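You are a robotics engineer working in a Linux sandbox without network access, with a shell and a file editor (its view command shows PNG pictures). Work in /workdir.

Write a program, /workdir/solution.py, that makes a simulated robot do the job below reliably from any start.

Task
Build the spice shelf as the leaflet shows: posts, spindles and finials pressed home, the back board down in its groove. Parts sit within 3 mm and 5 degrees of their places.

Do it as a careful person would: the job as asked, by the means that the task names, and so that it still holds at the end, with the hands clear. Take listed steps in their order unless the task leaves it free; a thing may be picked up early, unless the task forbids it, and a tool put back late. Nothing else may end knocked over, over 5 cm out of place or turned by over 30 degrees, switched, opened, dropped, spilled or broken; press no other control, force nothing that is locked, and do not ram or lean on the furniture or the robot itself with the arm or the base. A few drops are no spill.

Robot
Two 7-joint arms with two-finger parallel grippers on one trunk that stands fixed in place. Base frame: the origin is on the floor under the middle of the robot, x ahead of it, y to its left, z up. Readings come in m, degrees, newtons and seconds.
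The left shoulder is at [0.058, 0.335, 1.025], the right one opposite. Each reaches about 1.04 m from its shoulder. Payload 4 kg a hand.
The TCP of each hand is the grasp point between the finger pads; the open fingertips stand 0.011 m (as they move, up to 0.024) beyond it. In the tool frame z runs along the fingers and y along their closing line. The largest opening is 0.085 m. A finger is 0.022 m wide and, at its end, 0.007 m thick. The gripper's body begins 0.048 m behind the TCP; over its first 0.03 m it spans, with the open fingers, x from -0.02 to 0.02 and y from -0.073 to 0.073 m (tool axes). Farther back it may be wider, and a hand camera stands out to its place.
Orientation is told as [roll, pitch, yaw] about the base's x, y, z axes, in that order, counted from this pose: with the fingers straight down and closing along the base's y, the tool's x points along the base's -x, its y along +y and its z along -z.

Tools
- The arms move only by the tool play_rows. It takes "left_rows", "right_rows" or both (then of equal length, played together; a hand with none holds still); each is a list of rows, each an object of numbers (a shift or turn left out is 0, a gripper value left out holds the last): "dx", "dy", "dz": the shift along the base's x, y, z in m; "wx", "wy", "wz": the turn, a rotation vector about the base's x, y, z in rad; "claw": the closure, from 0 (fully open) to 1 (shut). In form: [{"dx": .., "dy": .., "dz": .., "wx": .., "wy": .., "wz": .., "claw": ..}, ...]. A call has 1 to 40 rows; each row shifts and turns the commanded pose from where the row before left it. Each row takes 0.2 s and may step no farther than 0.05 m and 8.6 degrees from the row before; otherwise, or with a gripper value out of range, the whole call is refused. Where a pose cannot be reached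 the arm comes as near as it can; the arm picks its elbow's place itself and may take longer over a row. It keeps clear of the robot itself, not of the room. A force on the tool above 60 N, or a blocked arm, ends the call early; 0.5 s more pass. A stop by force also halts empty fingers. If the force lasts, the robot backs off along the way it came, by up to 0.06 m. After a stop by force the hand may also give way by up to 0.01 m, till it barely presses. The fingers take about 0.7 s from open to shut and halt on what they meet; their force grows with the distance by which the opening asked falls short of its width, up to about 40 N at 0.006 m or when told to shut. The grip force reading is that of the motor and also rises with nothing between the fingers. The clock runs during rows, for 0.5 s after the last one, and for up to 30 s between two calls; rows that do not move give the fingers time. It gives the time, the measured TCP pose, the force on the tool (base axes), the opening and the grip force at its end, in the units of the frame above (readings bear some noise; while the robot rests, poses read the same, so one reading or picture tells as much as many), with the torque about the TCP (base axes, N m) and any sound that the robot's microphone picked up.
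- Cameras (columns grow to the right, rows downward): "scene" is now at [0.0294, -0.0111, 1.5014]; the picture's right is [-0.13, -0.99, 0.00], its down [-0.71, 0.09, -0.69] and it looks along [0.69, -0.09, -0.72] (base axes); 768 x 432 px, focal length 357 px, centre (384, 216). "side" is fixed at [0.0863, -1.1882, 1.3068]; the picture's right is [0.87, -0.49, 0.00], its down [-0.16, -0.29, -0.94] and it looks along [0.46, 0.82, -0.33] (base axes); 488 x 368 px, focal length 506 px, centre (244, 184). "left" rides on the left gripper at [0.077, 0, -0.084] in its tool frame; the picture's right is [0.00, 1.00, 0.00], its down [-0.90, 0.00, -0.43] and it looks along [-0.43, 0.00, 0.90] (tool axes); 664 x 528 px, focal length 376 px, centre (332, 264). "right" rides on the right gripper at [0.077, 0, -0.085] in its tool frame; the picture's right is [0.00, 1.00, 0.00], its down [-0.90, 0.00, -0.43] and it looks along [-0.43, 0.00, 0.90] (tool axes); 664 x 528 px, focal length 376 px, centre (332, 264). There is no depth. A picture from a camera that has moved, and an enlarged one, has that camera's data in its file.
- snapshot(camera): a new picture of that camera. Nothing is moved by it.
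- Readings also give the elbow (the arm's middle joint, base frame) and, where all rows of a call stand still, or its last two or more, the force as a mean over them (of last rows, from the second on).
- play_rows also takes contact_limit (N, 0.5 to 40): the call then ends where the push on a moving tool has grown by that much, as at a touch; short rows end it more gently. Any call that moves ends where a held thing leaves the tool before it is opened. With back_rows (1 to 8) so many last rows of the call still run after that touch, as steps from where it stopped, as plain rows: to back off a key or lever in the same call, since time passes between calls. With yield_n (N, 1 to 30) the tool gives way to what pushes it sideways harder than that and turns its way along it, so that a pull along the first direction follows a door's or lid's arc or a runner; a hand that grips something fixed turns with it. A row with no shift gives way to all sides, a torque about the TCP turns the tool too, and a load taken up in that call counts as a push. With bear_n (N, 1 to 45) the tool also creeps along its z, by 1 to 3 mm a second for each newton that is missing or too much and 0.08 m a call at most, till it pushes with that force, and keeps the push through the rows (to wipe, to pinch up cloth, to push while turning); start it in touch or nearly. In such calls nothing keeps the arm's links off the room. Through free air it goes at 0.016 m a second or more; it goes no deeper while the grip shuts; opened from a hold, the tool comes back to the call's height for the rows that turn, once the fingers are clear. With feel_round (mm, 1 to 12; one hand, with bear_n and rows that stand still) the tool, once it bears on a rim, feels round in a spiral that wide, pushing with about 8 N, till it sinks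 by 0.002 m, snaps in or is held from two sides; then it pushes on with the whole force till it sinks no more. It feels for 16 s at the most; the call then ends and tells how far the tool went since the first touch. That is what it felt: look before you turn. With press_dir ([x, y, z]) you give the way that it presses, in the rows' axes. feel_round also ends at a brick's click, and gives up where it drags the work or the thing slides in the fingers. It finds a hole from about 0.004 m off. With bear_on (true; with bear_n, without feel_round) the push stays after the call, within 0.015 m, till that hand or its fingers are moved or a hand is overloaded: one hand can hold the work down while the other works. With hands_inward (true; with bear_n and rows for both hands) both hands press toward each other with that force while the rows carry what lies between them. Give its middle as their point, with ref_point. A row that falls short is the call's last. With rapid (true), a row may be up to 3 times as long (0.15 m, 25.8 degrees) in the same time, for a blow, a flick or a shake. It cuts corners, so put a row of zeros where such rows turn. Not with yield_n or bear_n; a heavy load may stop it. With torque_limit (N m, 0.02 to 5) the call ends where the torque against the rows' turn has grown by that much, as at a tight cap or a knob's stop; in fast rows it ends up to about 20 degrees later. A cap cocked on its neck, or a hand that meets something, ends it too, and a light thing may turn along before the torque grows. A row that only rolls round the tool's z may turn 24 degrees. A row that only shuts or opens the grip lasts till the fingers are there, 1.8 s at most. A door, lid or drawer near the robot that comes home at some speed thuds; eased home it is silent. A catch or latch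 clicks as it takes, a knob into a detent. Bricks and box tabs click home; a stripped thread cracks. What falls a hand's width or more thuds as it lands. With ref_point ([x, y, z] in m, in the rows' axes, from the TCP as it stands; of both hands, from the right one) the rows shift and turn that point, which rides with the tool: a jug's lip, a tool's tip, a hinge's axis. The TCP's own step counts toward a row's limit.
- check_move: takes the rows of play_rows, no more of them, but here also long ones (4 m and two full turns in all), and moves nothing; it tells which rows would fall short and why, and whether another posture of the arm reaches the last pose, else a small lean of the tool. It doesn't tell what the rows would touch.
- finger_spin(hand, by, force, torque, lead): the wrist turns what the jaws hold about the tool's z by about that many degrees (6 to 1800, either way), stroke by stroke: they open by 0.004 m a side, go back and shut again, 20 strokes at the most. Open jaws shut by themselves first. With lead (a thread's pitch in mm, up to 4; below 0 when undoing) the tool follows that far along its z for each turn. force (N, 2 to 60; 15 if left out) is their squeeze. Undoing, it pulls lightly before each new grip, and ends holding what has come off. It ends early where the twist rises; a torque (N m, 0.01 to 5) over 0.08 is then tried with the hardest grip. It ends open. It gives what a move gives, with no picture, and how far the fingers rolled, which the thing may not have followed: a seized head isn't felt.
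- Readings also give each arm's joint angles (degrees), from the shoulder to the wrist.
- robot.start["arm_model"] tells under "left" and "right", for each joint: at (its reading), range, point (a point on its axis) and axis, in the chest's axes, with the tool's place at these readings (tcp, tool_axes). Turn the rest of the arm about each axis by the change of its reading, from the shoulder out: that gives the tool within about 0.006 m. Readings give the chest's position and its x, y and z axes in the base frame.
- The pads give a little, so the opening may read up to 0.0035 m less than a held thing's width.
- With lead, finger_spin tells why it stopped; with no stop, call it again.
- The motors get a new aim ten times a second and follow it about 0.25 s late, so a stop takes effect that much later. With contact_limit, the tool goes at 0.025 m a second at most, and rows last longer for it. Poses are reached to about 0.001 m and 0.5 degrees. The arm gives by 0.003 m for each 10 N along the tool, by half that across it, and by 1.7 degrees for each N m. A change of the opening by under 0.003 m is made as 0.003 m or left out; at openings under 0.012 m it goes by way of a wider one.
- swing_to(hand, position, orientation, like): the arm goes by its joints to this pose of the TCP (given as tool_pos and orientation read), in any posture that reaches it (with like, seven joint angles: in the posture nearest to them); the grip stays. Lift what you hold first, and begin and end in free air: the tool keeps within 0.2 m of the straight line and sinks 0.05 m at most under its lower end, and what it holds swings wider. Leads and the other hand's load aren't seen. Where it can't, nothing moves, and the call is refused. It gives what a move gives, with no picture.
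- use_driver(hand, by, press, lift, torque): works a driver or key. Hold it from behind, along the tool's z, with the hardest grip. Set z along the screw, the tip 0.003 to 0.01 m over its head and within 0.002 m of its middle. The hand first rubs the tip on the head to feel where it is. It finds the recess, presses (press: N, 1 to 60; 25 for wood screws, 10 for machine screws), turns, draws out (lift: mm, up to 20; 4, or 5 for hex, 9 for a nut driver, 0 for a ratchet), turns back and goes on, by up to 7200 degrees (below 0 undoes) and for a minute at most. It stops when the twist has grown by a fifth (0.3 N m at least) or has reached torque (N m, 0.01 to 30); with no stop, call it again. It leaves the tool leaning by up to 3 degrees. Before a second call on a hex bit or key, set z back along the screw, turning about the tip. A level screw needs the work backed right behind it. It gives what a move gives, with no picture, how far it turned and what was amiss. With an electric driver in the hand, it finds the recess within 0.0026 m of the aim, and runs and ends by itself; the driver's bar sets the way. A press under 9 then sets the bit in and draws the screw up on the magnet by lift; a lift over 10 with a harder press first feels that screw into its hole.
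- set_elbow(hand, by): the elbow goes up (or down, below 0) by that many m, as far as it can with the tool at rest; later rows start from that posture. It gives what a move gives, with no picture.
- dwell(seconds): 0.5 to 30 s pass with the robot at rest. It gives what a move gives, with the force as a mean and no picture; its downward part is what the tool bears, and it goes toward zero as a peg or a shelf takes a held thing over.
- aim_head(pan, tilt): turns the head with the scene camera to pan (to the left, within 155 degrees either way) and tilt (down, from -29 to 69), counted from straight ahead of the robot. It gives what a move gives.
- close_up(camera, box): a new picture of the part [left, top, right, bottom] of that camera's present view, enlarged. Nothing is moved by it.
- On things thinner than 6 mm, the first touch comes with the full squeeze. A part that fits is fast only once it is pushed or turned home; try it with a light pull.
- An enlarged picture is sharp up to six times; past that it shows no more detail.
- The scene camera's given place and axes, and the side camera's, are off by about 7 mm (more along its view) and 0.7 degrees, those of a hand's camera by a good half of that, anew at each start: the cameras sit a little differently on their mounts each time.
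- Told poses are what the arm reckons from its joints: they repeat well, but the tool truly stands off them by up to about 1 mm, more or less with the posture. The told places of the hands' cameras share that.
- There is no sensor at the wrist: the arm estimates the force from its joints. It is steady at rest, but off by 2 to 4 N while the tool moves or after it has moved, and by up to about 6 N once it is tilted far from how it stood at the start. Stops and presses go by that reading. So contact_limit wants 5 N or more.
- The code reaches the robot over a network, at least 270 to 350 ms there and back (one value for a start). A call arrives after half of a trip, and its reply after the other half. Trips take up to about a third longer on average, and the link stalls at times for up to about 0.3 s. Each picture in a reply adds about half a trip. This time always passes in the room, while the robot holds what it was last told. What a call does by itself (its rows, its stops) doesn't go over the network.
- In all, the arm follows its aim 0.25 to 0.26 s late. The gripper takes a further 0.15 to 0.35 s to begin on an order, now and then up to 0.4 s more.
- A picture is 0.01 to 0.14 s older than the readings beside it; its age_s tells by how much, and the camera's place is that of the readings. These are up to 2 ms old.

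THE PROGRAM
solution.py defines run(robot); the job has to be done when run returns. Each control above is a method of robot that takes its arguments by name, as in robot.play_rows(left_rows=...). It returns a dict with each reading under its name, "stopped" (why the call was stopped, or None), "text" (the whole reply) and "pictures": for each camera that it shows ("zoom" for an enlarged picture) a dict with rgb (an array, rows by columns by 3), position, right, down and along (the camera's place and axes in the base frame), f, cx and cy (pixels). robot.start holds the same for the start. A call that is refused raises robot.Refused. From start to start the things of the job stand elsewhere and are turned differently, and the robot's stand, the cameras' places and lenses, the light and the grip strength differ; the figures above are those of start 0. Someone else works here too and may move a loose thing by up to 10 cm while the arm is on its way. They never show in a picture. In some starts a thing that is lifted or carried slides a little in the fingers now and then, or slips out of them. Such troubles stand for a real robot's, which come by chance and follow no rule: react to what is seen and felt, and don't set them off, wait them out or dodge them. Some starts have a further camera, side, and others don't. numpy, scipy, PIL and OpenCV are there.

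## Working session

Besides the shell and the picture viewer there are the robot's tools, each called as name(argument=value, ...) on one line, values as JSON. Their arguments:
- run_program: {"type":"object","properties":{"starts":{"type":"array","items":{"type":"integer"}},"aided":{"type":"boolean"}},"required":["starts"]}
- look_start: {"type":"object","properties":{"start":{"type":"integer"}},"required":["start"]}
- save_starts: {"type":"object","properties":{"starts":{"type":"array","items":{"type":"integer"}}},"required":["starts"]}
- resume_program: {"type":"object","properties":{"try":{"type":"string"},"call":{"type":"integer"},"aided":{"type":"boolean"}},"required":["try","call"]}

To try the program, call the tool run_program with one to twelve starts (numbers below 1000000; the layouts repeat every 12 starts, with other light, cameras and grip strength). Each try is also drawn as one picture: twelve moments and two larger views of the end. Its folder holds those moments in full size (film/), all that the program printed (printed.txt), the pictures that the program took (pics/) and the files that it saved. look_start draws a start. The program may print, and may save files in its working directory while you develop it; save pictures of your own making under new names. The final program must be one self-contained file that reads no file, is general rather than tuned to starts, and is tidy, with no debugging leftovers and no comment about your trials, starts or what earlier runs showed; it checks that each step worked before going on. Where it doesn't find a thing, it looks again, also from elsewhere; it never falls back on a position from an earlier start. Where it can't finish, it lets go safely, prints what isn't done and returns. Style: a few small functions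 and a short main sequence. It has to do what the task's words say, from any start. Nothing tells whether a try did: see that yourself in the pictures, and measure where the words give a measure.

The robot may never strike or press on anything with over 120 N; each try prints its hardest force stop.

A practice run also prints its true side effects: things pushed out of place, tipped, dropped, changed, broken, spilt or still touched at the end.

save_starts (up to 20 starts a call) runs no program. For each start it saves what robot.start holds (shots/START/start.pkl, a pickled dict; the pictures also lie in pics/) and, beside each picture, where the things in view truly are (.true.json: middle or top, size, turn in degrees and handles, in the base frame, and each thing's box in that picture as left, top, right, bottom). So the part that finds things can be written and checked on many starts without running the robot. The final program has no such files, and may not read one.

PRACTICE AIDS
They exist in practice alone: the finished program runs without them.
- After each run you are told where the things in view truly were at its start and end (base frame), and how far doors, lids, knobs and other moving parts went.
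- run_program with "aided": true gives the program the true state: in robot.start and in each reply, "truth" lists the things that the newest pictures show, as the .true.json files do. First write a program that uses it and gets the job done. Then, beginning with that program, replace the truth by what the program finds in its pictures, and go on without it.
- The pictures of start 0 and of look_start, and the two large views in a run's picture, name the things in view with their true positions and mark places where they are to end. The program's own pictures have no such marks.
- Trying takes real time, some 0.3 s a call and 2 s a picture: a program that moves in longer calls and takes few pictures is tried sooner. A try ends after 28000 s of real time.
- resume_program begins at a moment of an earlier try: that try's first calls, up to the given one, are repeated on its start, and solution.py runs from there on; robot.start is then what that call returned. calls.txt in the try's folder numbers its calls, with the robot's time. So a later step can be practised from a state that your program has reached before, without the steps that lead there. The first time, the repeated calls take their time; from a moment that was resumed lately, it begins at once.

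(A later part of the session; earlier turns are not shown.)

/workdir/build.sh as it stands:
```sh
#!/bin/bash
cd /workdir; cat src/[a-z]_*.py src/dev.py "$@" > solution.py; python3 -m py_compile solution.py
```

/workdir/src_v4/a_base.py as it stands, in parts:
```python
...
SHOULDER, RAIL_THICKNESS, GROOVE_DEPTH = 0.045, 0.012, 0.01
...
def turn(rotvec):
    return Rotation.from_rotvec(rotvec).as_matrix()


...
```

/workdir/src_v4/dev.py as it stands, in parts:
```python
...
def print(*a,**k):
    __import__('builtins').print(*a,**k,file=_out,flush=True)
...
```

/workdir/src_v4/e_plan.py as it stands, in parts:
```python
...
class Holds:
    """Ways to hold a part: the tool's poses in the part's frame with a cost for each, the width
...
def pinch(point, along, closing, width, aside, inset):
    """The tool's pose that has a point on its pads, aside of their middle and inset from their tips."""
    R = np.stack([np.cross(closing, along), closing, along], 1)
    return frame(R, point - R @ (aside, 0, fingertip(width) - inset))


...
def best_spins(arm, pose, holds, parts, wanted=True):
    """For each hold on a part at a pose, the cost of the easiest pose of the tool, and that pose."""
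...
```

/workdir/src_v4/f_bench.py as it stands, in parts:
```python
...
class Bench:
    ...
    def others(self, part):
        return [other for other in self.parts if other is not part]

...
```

```bash
cd /workdir && ./lg.sh runs/016_start123 | cut -c1-330 | tail -12;  grep -n "view" runs/016_start123/log.txt | tail -5; echo; ./lg.sh runs/016_start131 | cut -c1-250 | head -34
```

```text
pr relay 6.7 [53 -229 -8] [1 -0.02 0];SEEN 9 post False [58 -229 -8] err [70 -25 -1] 0;SEEN 10 post False [58 -229 -8] err [70 -25 -1] 0
pr relay 7.6 [-17 -204 -8] [1 -0.08 0]
pr 3.1 [-80 -300 -8] [0.01 -1 0];shift [-10.8 -0.5 0] [0 -0 0.5]
pr 3.1 [-91 -300 -8] [0.02 -1 0];INJECT post [-112 -125 37];DROP t 147.0 p [-99.4 -164.1 62.6] 
pr 5.5 [-92 -174 -8] [-0 -1 0];INJECT post [-56 52 19];DROP t 178.7 p [-59.9 20.3 74.8] ;SEEN 19 post None [73 -359 -8] err [-3 1 -1] 0
pr relay 6.6 [69 -362 -8] [0.78 0.62 0];shift [2.5 -1.5 0] [0 -0 0.2]
pr 3.2 [-70 -370 -8] [0.11 0.99 -0];INJECT post [-38 162 19];DROP t 247.3 p [-51.7 151.1 63.7] 
pl DRAG 1.2 [-85 163 -8] [0.23 0.97 0]
pl DRAG 1.0 [-82 162 -8] [0.23 0.97 0]
pl DRAG 0.9 [-77 160 -8] [0.23 0.97 0]
pl relay 10.4 [-80 159 -8] [0.21 0.98 0]
pl 3.4 [-100 190 -8] [-0.22 0.97 -0];shift [0.1 -1.6 0] [2.3 -9.7 1];SNAP;Stopped: no post can be gripped. Not done: the corner posts, the spindles, the rail, the finials.
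316:    view 30
329:    view 31 | post [-79 164  -6] tilt 90
344:    view 32 | post [-101  194   -6] tilt 90
351:    view 33 | post [-102  194   -6] tilt 90
353:    view 34 | post [-42 150  54] tilt 0


pr relay 7.9 [80 -186 -8] [0.37 -0.93 0]
pr 3.2 [-70 -370 -8] [0.11 0.99 0];shift [-0.7 0.1 0] [1.1 9.9 -0.1];SNAP
pr relay 6.5 [48 -385 -8] [0.97 -0.23 0];shift [3.8 9.7 0] [-0 0 -0.1]
pr relay 6.5 [52 -376 -8] [0.97 -0.23 0]
pr 3.2 [-70 -370 -8] [0.11 0.99 0];shift [9.6 -1.8 0] [0 0 0.1]
pr 3.2 [-60 -372 -8] [0.11 0.99 0];INJECT post [-100 -295 38];DROP t 175.6 p [-91.5 -259.8 70] 
pr relay 7.9 [-94 -270 -8] [0.13 0.99 0];INJECT post [-74 -402 32];DROP t 204.8 p [-72.8 -394 49.2] 
pr 3.2 [-66 -320 -8] [-0.02 1 0];INJECT post [-91 -296 46];DROP t 235.3 p [-85.5 -255.4 70.8] 
pr 4.4 [-93 -286 -8] [0.18 0.98 0];SNAP
sr 1.2 [-40 232 16];SNAP
sr 1.3 [-40 278 16];SNAP
sl 1.3 [35 255 16];INJECT spindle [-20 106 36];DROP t 373.9 p [-20.6 106.2 76.9] 
sr 5.9 [-10 120 7] [-0.31 -0.95 0];SNAP
sl 1.2 [-40 324 16];INJECT spindle [-53 188 86];DROP t 444.8 p [-53.7 187.3 127.4] 
sl DRAG 2.4 [6 227 -11] [0.3 0.96 0]
sl DRAG 1.9 [7 227 -11] [0.28 0.96 0]
sl DRAG 1.9 [7 227 -11] [0.28 0.96 0]
sl DRAG 1.9 [7 227 -11] [0.28 0.96 0]
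sl DRAG 1.9 [7 227 -11] [0.28 0.96 0]
sl DRAG 1.9 [7 227 -11] [0.28 0.96 0]
sl DRAG 1.9 [7 227 -11] [0.28 0.96 0]
sl DRAG 1.9 [7 227 -11] [0.28 0.96 0]
sl DRAG 1.9 [7 227 -11] [0.28 0.96 0]
sl DRAG 1.9 [7 227 -11] [0.28 0.96 0]
sl DRAG 1.9 [7 227 -11] [0.28 0.96 0]
sl DRAG 1.9 [7 227 -11] [0.28 0.96 0]
sl DRAG 1.9 [7 227 -11] [0.27 0.96 0]
sl DRAG 2.0 [7 227 -11] [0.28 0.96 0];Stopped: a spindle won't go in. Not done: the spindles, the rail, the finials.
```

```bash
cd /workdir && for d in runs/012_* runs/013_* runs/014_* runs/015_* runs/016_*; do echo -n "$d: "; grep -h inhand $d/log.txt | python3 -c "
import sys,re
o=[]
for l in sys.stdin:
    n=[float(x) for x in re.findall(r'-?\d+\.?\d*',l)]
    if max(abs(x) for x in n[1:4])>2 : o.append('%d:%s t%d'%(n[0],[int(x) for x in n[1:4]],n[4]))
print(' '.join(o)[:300])"; done
```

```text
runs/012_start0: 52:[8, 0, -10] t6 58:[-5, 1, 9] t6
runs/012_start2: 53:[6, 1, -10] t7 59:[-6, 1, 4] t7
runs/012_start6: 
runs/012_start9: 49:[2, 1, -6] t2
runs/013_start18: 
runs/013_start30: 
runs/013_start42: 
runs/013_start6: 
runs/014_start15: 39:[-12, 0, 0] t24
runs/014_start16: 
runs/014_start22: 
runs/014_start23: 
runs/014_start25: 
runs/014_start32: 
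runs/014_start41: 
runs/014_start9: 
runs/015_start0: 
runs/015_start11: 
runs/015_start3: 
runs/015_start7: 
runs/016_start123: 
runs/016_start126: 
runs/016_start127: 
runs/016_start131: 
```

```bash
cd /workdir && grep -n -E "inhand|took|touch|view|PLAN|feel|snap|pressed|follow" runs/014_start15/log.txt | sed -n 20,75p | cut -c1-210
```

```text
76:  touch [0.2 0.7 1.2]
88:    play r t 126.4 p [-51.9 150.7  34.9] off [ 2.8  1.9 15.9] [ 1.3 -1.6  0. ] F [-4.2 -1.6 19.6] w 19.5 q [ 42  60  12  99  12 -41 -16] heard: snap
91:  pressed [ 0.1  0.5 -0.9] True
94:PLAN post right relay w20 cost 6.7 part [  70. -362.   -8.] [0.78 0.62 0.  ] 
98:    view 13 | post [  78 -359   -8] tilt 90
104:  took 18.9 [-44.4   0.   11.3]
109:PLAN post right direct w20 cost 3.2 part [ -70. -370.   -8.] [ 0.11  0.99 -0.  ] 
113:    view 14 | post [ -68 -366   -9] tilt 90
119:  took 18.9 [-29.8  -0.   37.9]
120:    view 15 | post [ -68 -366   -8] tilt 90
122:    view 16 | post [-117 -132   59] tilt 0
124:  follow [1.4 0.1] -0.02
125:  inhand 16 [0 0 0] tilt 0
128:  touch [-0.1 -0.3  1.4]
136:    play r t 185.8 p [ -54.9 -155.9   35.3] off [ 2.4  0.9 10.2] [-0.2 -1.2 -0. ] F [-2.3  1.7 15.3] w 18.9 q [  14   62  -30  110  124   76 -154] heard: snap
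139:  pressed [ 0.   0.  -0.3] True
142:PLAN spindle right direct w14 cost 1.2 part [-40. 232.  16.] [0. 0. 1.] 
146:    view 17 | spindle [-42 232  16] tilt 0
152:  took 12.5 [-15.    0.   38.1]
153:    view 18 | spindle [-42 278  16] tilt 0 | spindle [-42 232  17] tilt 0 | post [-40 162  29] tilt 0
155:    view 19 | spindle [ -84 -103   48] tilt 0
157:  follow [-0.2 -0.1] 0.09
158:  inhand 19 [0 0 0] tilt 0
161:  touch [0.1 0.4 1.1]
169:    play r t 223.2 p [ -43.5 -117.5   31.2] off [ 1.7  0.5 10.6] [-0.  -0.6 -0.1] F [-4.2  0.5 16.8] w 12.5 q [   6   55  -36   90   81   50 -106] heard: snap
172:  pressed [ 0.3  0.4 -0.2] True
175:PLAN spindle right direct w14 cost 1.3 part [-40. 278.  16.] [0. 0. 1.] 
179:    view 20 | spindle [-42 278  16] tilt 0
185:  took 12.5 [-16.    0.   37.7]
186:    view 21 | spindle [-42 324  16] tilt 0 | spindle [-42 278  17] tilt 0
188:PLAN spindle left direct w14 cost 1.4 part [ 35. 255.  16.] [0. 0. 1.] 
193:    view 22 | spindle [ 34 255  16] tilt 0
199:  took 12.5 [-11.5   0.   39.8]
200:    view 23 | spindle [ 34 301  16] tilt 0 | spindle [ 34 255  18] tilt 0
202:    view 24 | spindle [-72 -51  48] tilt 0
204:  follow [-0.5  0.6] 0.01
205:  inhand 24 [1 0 0] tilt 0
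207:    play l t 271.4 p [-40.3 -78.   36.9] off [-0.1  0.2 12.5] [ 0.   0.5 -0.3] F [ 1.3  0.6 -4.7] w 12.5 q [ 27  62 -19  54  20  47  -4] heard: snap stopped in row 1 (left hand): the force on the tool chang
208:  touch [-0.1  0.2  4.5]
209:    feel l t 289.3 p [-41.7 -78.8  31.6] off [0. 0. 0.] [0. 0. 0.] F [ 0.  -0.4  7.7] w 12.5 q [ 28  61 -18  58  20  42  -4] the left tool went since the first touch: [-0.0019, 0.0002, -0.0003]
210:    view 25 | spindle [-68 -67 -12] tilt 90 | spindle [ -39 -120   24] tilt 0 | spindle [-39 -81  24] tilt 1
212:    view 26 | spindle [-84 -45 -12] tilt 90 | spindle [-74 -94  42] tilt 4 | spindle [-72 -54  40] tilt 4
214:  inhand 26 [1 0 0] tilt 4
217:  touch [-5.   5.6  8.4]
218:    feel l t 312.1 p [-48.8 -67.4  32.4] off [0. 0. 0.] [0. 0. 0.] F [ 0.4 -1.1  1.8] w 12.5 q [ 28  61 -17  56  18  47  -5] the left tool went since the first touch: [-0.0037, 0.0049, -0.0088] stopped in r
237:  pressed [-9.3 11.1 -5.5] False
240:PLAN spindle right direct w0 cost 0.6 part [-38. -80.  22.] [0. 0. 1.] 
245:    view 27
253:PLAN spindle left direct w14 cost 1.4 part [ 35. 301.  16.] [0. 0. 1.] 
258:    view 28 | spindle [ 30 310  16] tilt 0
261:PLAN spindle left direct w14 cost 0.9 part [-40. 324.  16.] [0. 0. 1.] 
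265:    view 29 | spindle [-46 334  16] tilt 0
268:PLAN spindle left direct w14 cost 0.9 part [ 29. 310.  16.] [0. 0. 1.] 
272:    view 30 | spindle [ 30 310  16] tilt 0
278:  took 12.8 [-9.7  0.  39.4]
279:    view 31 | spindle [ 29 356  16] tilt 0 | spindle [ 30 310  18] tilt 0
```

```bash
cd /workdir && grep -n -A14 "DRAG" runs/016_start131/log.txt | sed -n 16,32p | cut -c1-240; echo; grep -n -A14 "DRAG" runs/016_start123/log.txt | cut -c1-200 | grep -v -e peak -e " q post" | head -50
```

```text
--
481:PLAN spindle left DRAG w0 cost 1.9 part [  7. 227. -11.] [0.28 0.96 0.  ] 
482-   pick p[  7 226  20] tilt 0 az -16 cam az -76 z 0.0 | place p[  6 241  20] tilt 0 az -16 cam az -76 z 0.0 | hold [26.  15.  30.8]
483-    grip l t 486.4 p [-34.5 220.  190.8] off [ 0.   0.  -0.2] [0. 0. 0.] F [-0.8  0.2 -1.2] w 0.0 q [  5  33 -12  84  11  39  -8]
484-    play l t 490.4 p [  5.6 225.3  70. ] off [-1.  -0.8  0.4] [ 0.2 -0.1 -0. ] F [-0.8  0.3 -0.9] w 0.0 q [  4  64 -24  42  22  78  56]
485-    view 43
486-      q spindle [  6.5 227.  -11.2] [0.29 0.96 0.  ] 0.82 0.48
487-    play l t 492.9 p [  7.1 226.2  31.4] off [ 0.5  0.1 -0.2] [ 0.2 -0.1  0.1] F [-1.1 -0.9 -0.7] w 0.0 q [  4  66 -24  44  23  74  56]
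488-    play l t 494.6 p [  7.5 226.2  18.3] off [0.4 0.  4.9] [-0.  0. -0.] F [ 0.5 -1.   1.3] w 0.0 q [  4  67 -24  44  23  72  56] stopped in row 2 (left hand): the force on the tool changed by as much as was asked; the commanded pose no
489-    play l t 497.1 p [  1.4 240.4  18.5] off [ 0.2 -2.2  3.2] [-0.4 -0.2 -0.2] F [-0.6 -3.   2.7] w 0.0 q [  2  65 -24  48  23  70  56]
490-    play l t 498.9 p [  1.7 242.3  60.3] off [ 0.3  1.9 -3.2] [0.4 0.2 0.1] F [-0.6 -0.5 -1.1] w 0.0 q [  2  63 -24  45  22  75  57]
491-    play l t 502.9 p [-34.1 219.8 191.7] off [-0.4  0.4  0.8] [ 0.1 -0.1 -0. ] F [-1.2  0.4 -1.7] w 0.0 q [  6  33 -11  84  10  39  -7]
492-    grip l t 504.8 p [-34.6 219.8 191.3] off [-0.5 -0.  -0.4] [ 0.   0.1 -0. ] F [-1.2  0.2 -1.6] w 85.2 q [  6  33 -11  84  10  39  -7]
493-    view 44
494-  holes 4
495-  follow [-0.1 -0.1] 0.01
--

255:PLAN post left DRAG w0 cost 1.2 part [-85. 163.  -8.] [0.23 0.97 0.  ] 
256-   pick p[-80 161  26] tilt 10 az 167 cam az -13 z -0.2 | place p[-79 149  26] tilt 0 az -13 cam az -13 z 0.0 | hold [ 0. 32. 34.]
257-    play r t 267.8 p [-275.3 -306.1  280.2] off [-1.1  0.6  0.2] [-0.1 -0.   0.1] F [-0.7  0.1  1.4] w 84.9 q [ 3 10  4 95 -1 75  2]
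258-    grip l t 269.7 p [-277.3  336.6  280.5] off [-0.2 -0.5  0.1] [ 0.  -0.  -0.1] F [ 1.3 -1.   1.4] w 0.0 q [ -6  11 -11  94   2  75  -1]
259-    play l t 273.4 p [-80.1 161.3  74.8] off [-0.4  0.2 -0.6] [0.  0.1 0.2] F [1.6 2.2 0.8] w 0.0 q [ 15  60 -11  48   8  83  -9]
260-    view 25
262-    play l t 276.0 p [-79.7 161.   37.8] off [-0.  -0.1  0.4] [ 0.   0.1 -0.3] F [2.2 1.7 1.8] w 0.0 q [ 15  62 -11  50   8  79  -9]
263-    play l t 278.0 p [-77.4 160.   24.8] off [ 2.3 -1.   5. ] [-0.1 -0.4 -0. ] F [ 0.9 -0.1  0.1] w 0.0 q [ 15  63 -11  50   9  77  -9] stopped in row 3 (left hand): the force on the tool changed 
264-    play l t 280.8 p [-62.6 144.   20.8] off [ 1.  -1.4 -1. ] [-0.1 -0.2  0. ] F [-0.7 -0.3 -1.2] w 0.0 q [ 16  67 -10  42   8  81  -9]
265-    play l t 282.6 p [-61.1 144.6  67. ] off [1.5 0.6 1.2] [ 0.  -0.2 -0. ] F [0.2 0.7 0.6] w 0.0 q [ 16  64 -10  39   8  87  -9]
266-    play l t 285.6 p [-116.1  130.7  189.9] off [-0.8  0.3 -0.9] [-0.2  0.2  0.1] F [2.2 1.  1.1] w 0.0 q [ 13  27 -14  95  12  34  -9]
267-    grip l t 287.6 p [-116.2  130.7  190.4] off [-0.1 -0.   0.5] [ 0.   0.1 -0. ] F [2.6 1.2 0.7] w 85.3 q [ 13  27 -14  94  11  35  -9]
268-    view 26
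269-  holes 9
--
279:PLAN post left DRAG w0 cost 1.0 part [-82. 162.  -8.] [0.23 0.97 0.  ] 
280-   pick p[-76 159  26] tilt 10 az 167 cam az -13 z -0.2 | place p[-81 149  26] tilt 10 az -13 cam az -13 z 0.2 | hold [ 0. 32. 34.]
281-    grip l t 296.7 p [-117.   130.7  190.4] off [-0.1 -0.   0.5] [ 0.   0.1 -0. ] F [2.5 1.3 0.6] w 0.0 q [ 13  27 -14  94  11  35  -9]
282-    play l t 299.7 p [-75.6 159.2  75.2] off [ 0.5 -0.1 -0.2] [ 0.1 -0.  -0.1] F [ 0.2  1.1 -0.2] w 0.0 q [ 15  61 -10  46   7  84  -8]
283-    view 27
285-    play l t 302.3 p [-76.2 159.2  37.8] off [-0.1 -0.1  0.4] [ 0.1 -0.  -0.1] F [0.1 1.7 0.8] w 0.0 q [ 15  63 -10  48   8  80  -9]
286-    play l t 304.2 p [-75.  158.9  24.7] off [ 1.2 -0.3  4.9] [ 0.  0. -0.] F [-0.2  1.8  0.7] w 0.0 q [15 64 -9 48  8 78 -9] stopped in row 3 (left hand): the force on the tool changed by as much
287-    play l t 306.9 p [-62.6 145.8  22.7] off [-2.5  2.2  1. ] [0.4 0.7 0.1] F [-7.8  6.1  4.5] w 0.0 q [17 68 -9 40  7 84 -9]
288-    play l t 308.8 p [-58.7 143.5  67. ] off [ 3.9 -2.3 -0.7] [-0.4 -0.7 -0.1] F [ 1.1  1.9 -0.7] w 0.0 q [17 65 -9 37  7 88 -8]
289-    play l t 311.7 p [-112.1  128.9  190.5] off [-0.5  0.4 -0.3] [-0.1  0.  -0.1] F [ 3.3 -0.2  0.2] w 0.0 q [ 14  28 -13  94  11  34  -8]
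290-    grip l t 313.6 p [-112.   129.   190.3] off [ 0.1  0.1 -0.2] [0. 0. 0.] F [ 3.3 -0.2  0.2] w 85.3 q [ 14  28 -13  94  11  35  -8]
291-    view 28
292-  holes 9
293-  follow [0.3 0. ] 0.0
--
304:PLAN post left DRAG w0 cost 0.9 part [-77. 160.  -8.] [0.23 0.97 0.  ] 
305-   pick p[-77 159  26] tilt 0 az -13 cam az 17 z 0.0 | place p[-75 144  26] tilt 0 az -13 cam az 17 z 0.0 | hold [-16.   27.7  34. ]
306-    grip l t 322.4 p [-112.3  129.   190.3] off [ 0.1  0.1 -0.2] [0. 0. 0.] F [ 3.3 -0.2  0.2] w 0.0 q [ 14  28 -13  94  11  35  -8]
307-    play l t 325.9 p [-77.2 158.5  76. ] off [-0.1 -0.4  0. ] [ 0.2 -0.2  0.2] F [ 2.6  2.3 -0.3] w 0.0 q [ 19  51  -1  64   1  64 -36]
308-    view 29
310-    play l t 328.6 p [-77.2 158.9  37.9] off [-0.1  0.  -0.1] [ 0.2 -0.  -0.3] F [1.9 0.  0.3] w 0.0 q [ 19  54  -1  66   1  60 -36]
311-    play l t 330.4 p [-76.  158.7  25.1] off [ 1.2 -0.2  5.2] [-0.  0.  0.] F [ 0.5 -0.3 -0.2] w 0.0 q [ 19  55  -1  66   1  59 -36] stopped in row 2 (left hand): the force on the tool changed by 
312-    play l t 332.9 p [-67.5 146.1  26. ] off [3.  3.3 3.9] [ 0.2 -0.1  0.1] F [1.9 3.3 5. ] w 0.0 q [ 20  56  -1  63   1  61 -37]
313-    play l t 334.9 p [-69.7 143.1  67.6] off [-2.2 -3.  -3.4] [-0.2  0.1 -0.1] F [0.5 1.  0.4] w 0.0 q [ 20  54  -1  61   1  66 -37]
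314-    play l t 338.4 p [-112.1  125.   190.3] off [-0.2 -0.4 -0.5] [-0.2 -0.1 -0. ] F [3.6 1.3 0.3] w 0.0 q [ 15  28 -12  94  10  34  -7]
315-    grip l t 340.2 p [-112.1  125.   190.1] off [ 0.   0.  -0.2] [0. 0. 0.] F [3.6 1.2 0.4] w 85.3 q [ 15  28 -12  94  10  34  -7]
316-    view 30
317-  holes 9
318-  follow [-0.1  0.1] -0.0
```

```bash
cd /workdir && cat /tmp/tt.py; nproc; cat > /tmp/t0.py <<'E'
def graspable(b,part,hs):
    for name,h in hs:
        H=h(part.kind)
        if min(best_spins(arm,part.pose,H,b.others(part))[0].min() for arm in b.arms)<np.inf: return name
    return 'none'
def TEST(b,part,seat):
    return graspable(b,part,(('side',side_holds),('end',end_holds)))
E
for k in post spindle finial; do python3 tcov.py $k 160 /tmp/t0.py | cut -c1-900; done
```

```text
def TEST(b,part,seat):
    p=b.plan(part,seat)
    if p: return 'grip'
    p=b.plan_drag(part)
    if p: P_(mm(part.middle).round(),'->',mm((p.goal-p.start)[:2,3]).round(),desc(p.pick),round(p.cost,1))
    return 'drag' if p else 'none'
2
post {'side': 154, 'none': 4, 'end': 2} time 0.2 0.3
44 L5 [   4 -296   -8] az72; 81 L1 [-68 -16  -8] az80; 100 L5 [ -10 -354   -8] az35; 137 L1 [-89  -7  -8] az95
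spindle {'side': 129, 'none': 14, 'end': 17} time 0.1 0.2
3 L8 [ -80 -110  -11] az58; 10 L6 [-87 -86 -11] az73; 18 L6 [ -15 -124    7] az78; 19 L8 [-68 276 -11] az110; 37 L7 [-72 196 -11] az60; 47 L3 [-130 -113  -11] az91; 53 L7 [-15 345 -11] az79; 66 L6 [-65 173 -11] az67; 81 L1 [-71 164 -11] az74; 82 L6 [-18 -95   7] az108; 86 L2 [-22  38   7] az65; 96 L0 [-75  99 -11] az88; 112 L0 [ 55 285  -2] az28 s-0.4; 129 L1 [-74  -8 -11] az127
finial {'side': 120, 'end': 33, 'none': 7} time 0.0 0.1
38 L2 [-11  12  10] az90; 45 L7 [-33  97  10] az4; 53 L7 [-25 104  10] az67; 86 L2 [ -24 -133   10] az63; 103 L3 [-16 140  10] az81; 109 L7 [-49 -95  10] az165; 133 L7 [-93 -42  -8] az4
```

```bash
cd /workdir && cat > /tmp/t1.py <<'E'
def tight(kind,skews=(0,),op=.006,step=.004):
    rated=[]
    grips=np.arange(kind.pin+.002,kind.pin+SHOULDER,step) if kind.pin else kind.grips
    for g,angle,flip,skew,(aside,inset) in itertools.product(grips,np.radians(np.arange(50,131,20)),(1,-1),np.radians(skews),[(0,.005),(0,.0035)]):
        along=-np.sin(angle)*X-np.cos(angle)*Z
        rated.append((pinch(g*Z,along,turn(skew*along)@Y*flip,2*kind.radius,aside,inset),1))
    return Holds(rated,2*kind.radius,2*kind.radius+op,range(0,360,10))
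def graspable(b,part,hs):
    for name,h in hs:
        H=h(part.kind)
        if min(best_spins(arm,part.pose,H,b.others(part))[0].min() for arm in b.arms)<np.inf: return name
    return 'none'
def TEST(b,part,seat):
    return graspable(b,part,(('side',side_holds),('end',end_holds),('fine',lambda k:tight(k,op=.011)),('tight',tight),('tighter',lambda k:tight(k,op=.004))))
E
for k in post spindle finial; do python3 tcov.py $k 320 /tmp/t1.py | cut -c1-900; done
```

```text
post {'side': 307, 'none': 5, 'end': 7, 'tight': 1} time 0.1 0.4
44 L5 [   4 -296   -8] az72; 81 L1 [-68 -16  -8] az80; 100 L5 [ -10 -354   -8] az35; 137 L1 [-89  -7  -8] az95; 176 L0 [-161  115  -20] az108
spindle {'side': 268, 'none': 30, 'end': 22} time 0.1 0.3
3 L8 [ -80 -110  -11] az58; 10 L6 [-87 -86 -11] az73; 18 L6 [ -15 -124    7] az78; 19 L8 [-68 276 -11] az110; 37 L7 [-72 196 -11] az60; 47 L3 [-130 -113  -11] az91; 53 L7 [-15 345 -11] az79; 66 L6 [-65 173 -11] az67; 81 L1 [-71 164 -11] az74; 82 L6 [-18 -95   7] az108; 86 L2 [-22  38   7] az65; 96 L0 [-75  99 -11] az88; 112 L0 [ 55 285  -2] az28 s-0.4; 129 L1 [-74  -8 -11] az127; 167 L3 [-11 -84   7] az54; 171 L8 [-23 -21   7] az93; 176 L0 [-158  285  -23] az108; 193 L1 [-24 -98   7] az91; 222 L2 [  4 307 -11] az73; 224 L0 [ -76 -110  -11] az91; 232 L0 [-75 -26 -11] az54; 266 L6 [-79  13 -11] az121; 270 L2 [-87 -30 -11] az118; 278 L2 [-12 238 -11] az97; 279 L3 [-155 -164  -23] az101; 285 L7 [-124 -146  -11] az89; 290 L6 [-130  -99  -11] az72; 292 L5 [-64 290 -11] az82; 297 L1 [-64  -1 -11] az99; 304 L0 [-84 -80 -11] az76
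finial {'side': 238, 'end': 73, 'none': 9} time 0.0 0.1
38 L2 [-11  12  10] az90; 45 L7 [-33  97  10] az4; 53 L7 [-25 104  10] az67; 86 L2 [ -24 -133   10] az63; 103 L3 [-16 140  10] az81; 109 L7 [-49 -95  10] az165; 133 L7 [-93 -42  -8] az4; 173 L7 [-50 104  10] az124; 182 L2 [-23 -27  10] az104
```

```bash
cd /workdir && cat > /tmp/mv.py <<'E'
import pickle,glob,sys,numpy as np,re
for d in sorted(glob.glob('/workdir/runs/01[2-9]_*')+glob.glob('/workdir/runs/0[2-9]*_*')):
    if len(sys.argv)>1 and d.split('/')[-1]<sys.argv[1]: continue
    last={};out=[]
    for f in sorted(glob.glob(d+'/v/*.pkl')):
        _,side,kit,mount,pose,w,T=pickle.load(open(f,'rb'))
        for t in T:
            c=(np.array(t['centre'])-kit[:3,3])@kit[:3,:3];n=t['name']
            if n in last and np.linalg.norm(c-last[n][0])>.02 and abs(c[2]-last[n][0][2])<.004 and c[2]<.02 and not last[n][2]:
                out.append(f"{n} v{last[n][1]}->{f[-7:-4]} {np.round(last[n][0]*1e3)}->{np.round(c*1e3)}")
            held=(n in last and last[n][2]) or (np.linalg.norm(c-pose[:3,3])<.1 and w<.08)
            if n in last and np.linalg.norm(c-last[n][0])>.02 and np.linalg.norm(c-pose[:3,3])>.0: pass
            last[n]=(c,f[-7:-4],False)
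    print(d.split('/')[-1],'|'.join(out)[:420])
E
python3 /tmp/mv.py 014
```

```text
014_start15 turned spindle v001->001 [-25. 390.  16.]->[-25. 344.  16.]|turned spindle v001->001 [-25. 344.  16.]->[-25. 298.  16.]|turned spindle v001->001 [-25. 298.  16.]->[-25. 252.  16.]|turned spindle v001->001 [-25. 252.  16.]->[ 50. 367.  16.]|turned spindle v001->001 [ 50. 367.  16.]->[ 50. 321.  16.]|turned spindle v001->001 [ 50. 321.  16.]->[ 50. 275.  16.]|corner post v001->001 [  73. -209.   -8.]->[  88. -339.   -8
014_start16 turned spindle v001->001 [-40. 365.  16.]->[-40. 319.  16.]|turned spindle v001->001 [-40. 319.  16.]->[-40. 273.  16.]|turned spindle v001->001 [-40. 273.  16.]->[-40. 227.  16.]|turned spindle v001->001 [-40. 227.  16.]->[ 35. 342.  16.]|turned spindle v001->001 [ 35. 342.  16.]->[ 35. 296.  16.]|turned spindle v001->001 [ 35. 296.  16.]->[ 35. 250.  16.]|corner post v001->001 [ 127. -214.   -8.]->[  70. -404.   -8
014_start22 turned spindle v001->001 [-25. 370.  16.]->[-25. 324.  16.]|turned spindle v001->001 [-25. 324.  16.]->[-25. 278.  16.]|turned spindle v001->001 [-25. 278.  16.]->[-25. 232.  16.]|turned spindle v001->001 [-25. 232.  16.]->[ 50. 347.  16.]|turned spindle v001->001 [ 50. 347.  16.]->[ 50. 301.  16.]|turned spindle v001->001 [ 50. 301.  16.]->[ 50. 255.  16.]|corner post v001->001 [  39. -229.   -8.]->[ 114. -315.   -8
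014_start23 turned spindle v001->001 [-30. 355.  16.]->[-30. 309.  16.]|turned spindle v001->001 [-30. 309.  16.]->[-30. 263.  16.]|turned spindle v001->001 [-30. 263.  16.]->[-30. 217.  16.]|turned spindle v001->001 [-30. 217.  16.]->[ 45. 332.  16.]|turned spindle v001->001 [ 45. 332.  16.]->[ 45. 286.  16.]|turned spindle v001->001 [ 45. 286.  16.]->[ 45. 240.  16.]|corner post v001->001 [  93. -206.   -8.]->[  63. -401.   -8
014_start25 turned spindle v001->001 [-45. 360.  16.]->[-45. 314.  16.]|turned spindle v001->001 [-45. 314.  16.]->[-45. 268.  16.]|turned spindle v001->001 [-45. 268.  16.]->[-45. 222.  16.]|turned spindle v001->001 [-45. 222.  16.]->[ 30. 337.  16.]|turned spindle v001->001 [ 30. 337.  16.]->[ 30. 291.  16.]|turned spindle v001->001 [ 30. 291.  16.]->[ 30. 245.  16.]|corner post v001->001 [  68. -241.   -8.]->[ 111. -385.   -8
014_start32 turned spindle v001->001 [-40. 365.  16.]->[-40. 319.  16.]|turned spindle v001->001 [-40. 319.  16.]->[-40. 273.  16.]|turned spindle v001->001 [-40. 273.  16.]->[-40. 227.  16.]|turned spindle v001->001 [-40. 227.  16.]->[ 35. 342.  16.]|turned spindle v001->001 [ 35. 342.  16.]->[ 35. 296.  16.]|turned spindle v001->001 [ 35. 296.  16.]->[ 35. 250.  16.]|corner post v001->001 [ 125. -305.   -8.]->[  92. -336.   -8
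014_start41 turned spindle v001->001 [-17. 375.  16.]->[-18. 329.  16.]|turned spindle v001->001 [-18. 329.  16.]->[-17. 283.  16.]|turned spindle v001->001 [-17. 283.  16.]->[-18. 237.  16.]|turned spindle v001->001 [-18. 237.  16.]->[ 57. 351.  16.]|turned spindle v001->001 [ 57. 351.  16.]->[ 58. 305.  16.]|turned spindle v001->001 [ 58. 305.  16.]->[ 57. 260.  16.]|corner post v001->001 [ 124. -260.   -8.]->[ 141. -311.   -8
014_start9 turned spindle v001->001 [-35. 375.  16.]->[-35. 329.  16.]|turned spindle v001->001 [-35. 329.  16.]->[-35. 283.  16.]|turned spindle v001->001 [-35. 283.  16.]->[-35. 237.  16.]|turned spindle v001->001 [-35. 237.  16.]->[ 40. 352.  16.]|turned spindle v001->001 [ 40. 352.  16.]->[ 40. 306.  16.]|turned spindle v001->001 [ 40. 306.  16.]->[ 40. 260.  16.]|corner post v001->001 [ 105. -190.   -8.]->[  72. -315.   -8
015_start0 turned spindle v001->001 [-30. 370.  16.]->[-30. 324.  16.]|turned spindle v001->001 [-30. 324.  16.]->[-30. 278.  16.]|turned spindle v001->001 [-30. 278.  16.]->[-30. 232.  16.]|turned spindle v001->001 [-30. 232.  16.]->[ 45. 347.  16.]|turned spindle v001->001 [ 45. 347.  16.]->[ 45. 301.  16.]|turned spindle v001->001 [ 45. 301.  16.]->[ 45. 255.  16.]|corner post v001->001 [  65. -228.   -8.]->[ 120. -352.   -8
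015_start11 turned spindle v001->001 [-30. 370.  16.]->[-30. 324.  16.]|turned spindle v001->001 [-30. 324.  16.]->[-30. 278.  16.]|turned spindle v001->001 [-30. 278.  16.]->[-30. 232.  16.]|turned spindle v001->001 [-30. 232.  16.]->[ 45. 347.  16.]|turned spindle v001->001 [ 45. 347.  16.]->[ 45. 301.  16.]|turned spindle v001->001 [ 45. 301.  16.]->[ 45. 255.  16.]|corner post v001->001 [  93. -191.   -8.]->[  63. -386.   -8
015_start3 turned spindle v001->001 [-35. 385.  16.]->[-35. 339.  16.]|turned spindle v001->001 [-35. 339.  16.]->[-35. 293.  16.]|turned spindle v001->001 [-35. 293.  16.]->[-35. 247.  16.]|turned spindle v001->001 [-35. 247.  16.]->[ 40. 362.  16.]|turned spindle v001->001 [ 40. 362.  16.]->[ 40. 316.  16.]|turned spindle v001->001 [ 40. 316.  16.]->[ 40. 270.  16.]|corner post v001->001 [  63. -214.   -8.]->[  78. -344.   -8
015_start7 turned spindle v001->001 [-42. 378.  16.]->[-42. 332.  16.]|turned spindle v001->001 [-42. 332.  16.]->[-42. 286.  16.]|turned spindle v001->001 [-42. 286.  16.]->[-42. 240.  16.]|turned spindle v001->001 [-42. 240.  16.]->[ 33. 355.  16.]|turned spindle v001->001 [ 33. 355.  16.]->[ 33. 309.  16.]|turned spindle v001->001 [ 33. 309.  16.]->[ 33. 263.  16.]|corner post v001->001 [  99. -240.   -8.]->[  74. -380.   -8
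016_start123 turned spindle v001->001 [-45. 365.  16.]->[-45. 319.  16.]|turned spindle v001->001 [-45. 319.  16.]->[-45. 273.  16.]|turned spindle v001->001 [-45. 273.  16.]->[-45. 227.  16.]|turned spindle v001->001 [-45. 227.  16.]->[ 30. 342.  16.]|turned spindle v001->001 [ 30. 342.  16.]->[ 30. 296.  16.]|turned spindle v001->001 [ 30. 296.  16.]->[ 30. 250.  16.]|corner post v001->001 [  53. -234.   -8.]->[  68. -364.   -8
016_start126 turned spindle v001->001 [-25. 365.  16.]->[-25. 319.  16.]|turned spindle v001->001 [-25. 319.  16.]->[-25. 273.  16.]|turned spindle v001->001 [-25. 273.  16.]->[-25. 227.  16.]|turned spindle v001->001 [-25. 227.  16.]->[ 50. 342.  16.]|turned spindle v001->001 [ 50. 342.  16.]->[ 50. 296.  16.]|turned spindle v001->001 [ 50. 296.  16.]->[ 50. 250.  16.]|corner post v001->001 [ 140. -207.   -8.]->[  61. -387.   -8
016_start127 turned spindle v001->001 [-42. 392.  16.]->[-42. 346.  16.]|turned spindle v001->001 [-42. 346.  16.]->[-42. 301.  16.]|turned spindle v001->001 [-42. 301.  16.]->[-42. 255.  16.]|turned spindle v001->001 [-42. 255.  16.]->[ 33. 369.  16.]|turned spindle v001->001 [ 33. 369.  16.]->[ 33. 323.  16.]|turned spindle v001->001 [ 33. 323.  16.]->[ 33. 277.  16.]|corner post v001->001 [  99. -226.   -8.]->[  74. -366.   -8
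016_start131 turned spindle v001->001 [-35. 375.  16.]->[-35. 329.  16.]|turned spindle v001->001 [-35. 329.  16.]->[-35. 283.  16.]|turned spindle v001->001 [-35. 283.  16.]->[-35. 237.  16.]|turned spindle v001->001 [-35. 237.  16.]->[ 40. 352.  16.]|turned spindle v001->001 [ 40. 352.  16.]->[ 40. 306.  16.]|turned spindle v001->001 [ 40. 306.  16.]->[ 40. 260.  16.]|corner post v001->001 [  88. -186.   -8.]->[  58. -381.   -8
```

```bash
cd /workdir && ./build.sh
```

```text
(no output)
```

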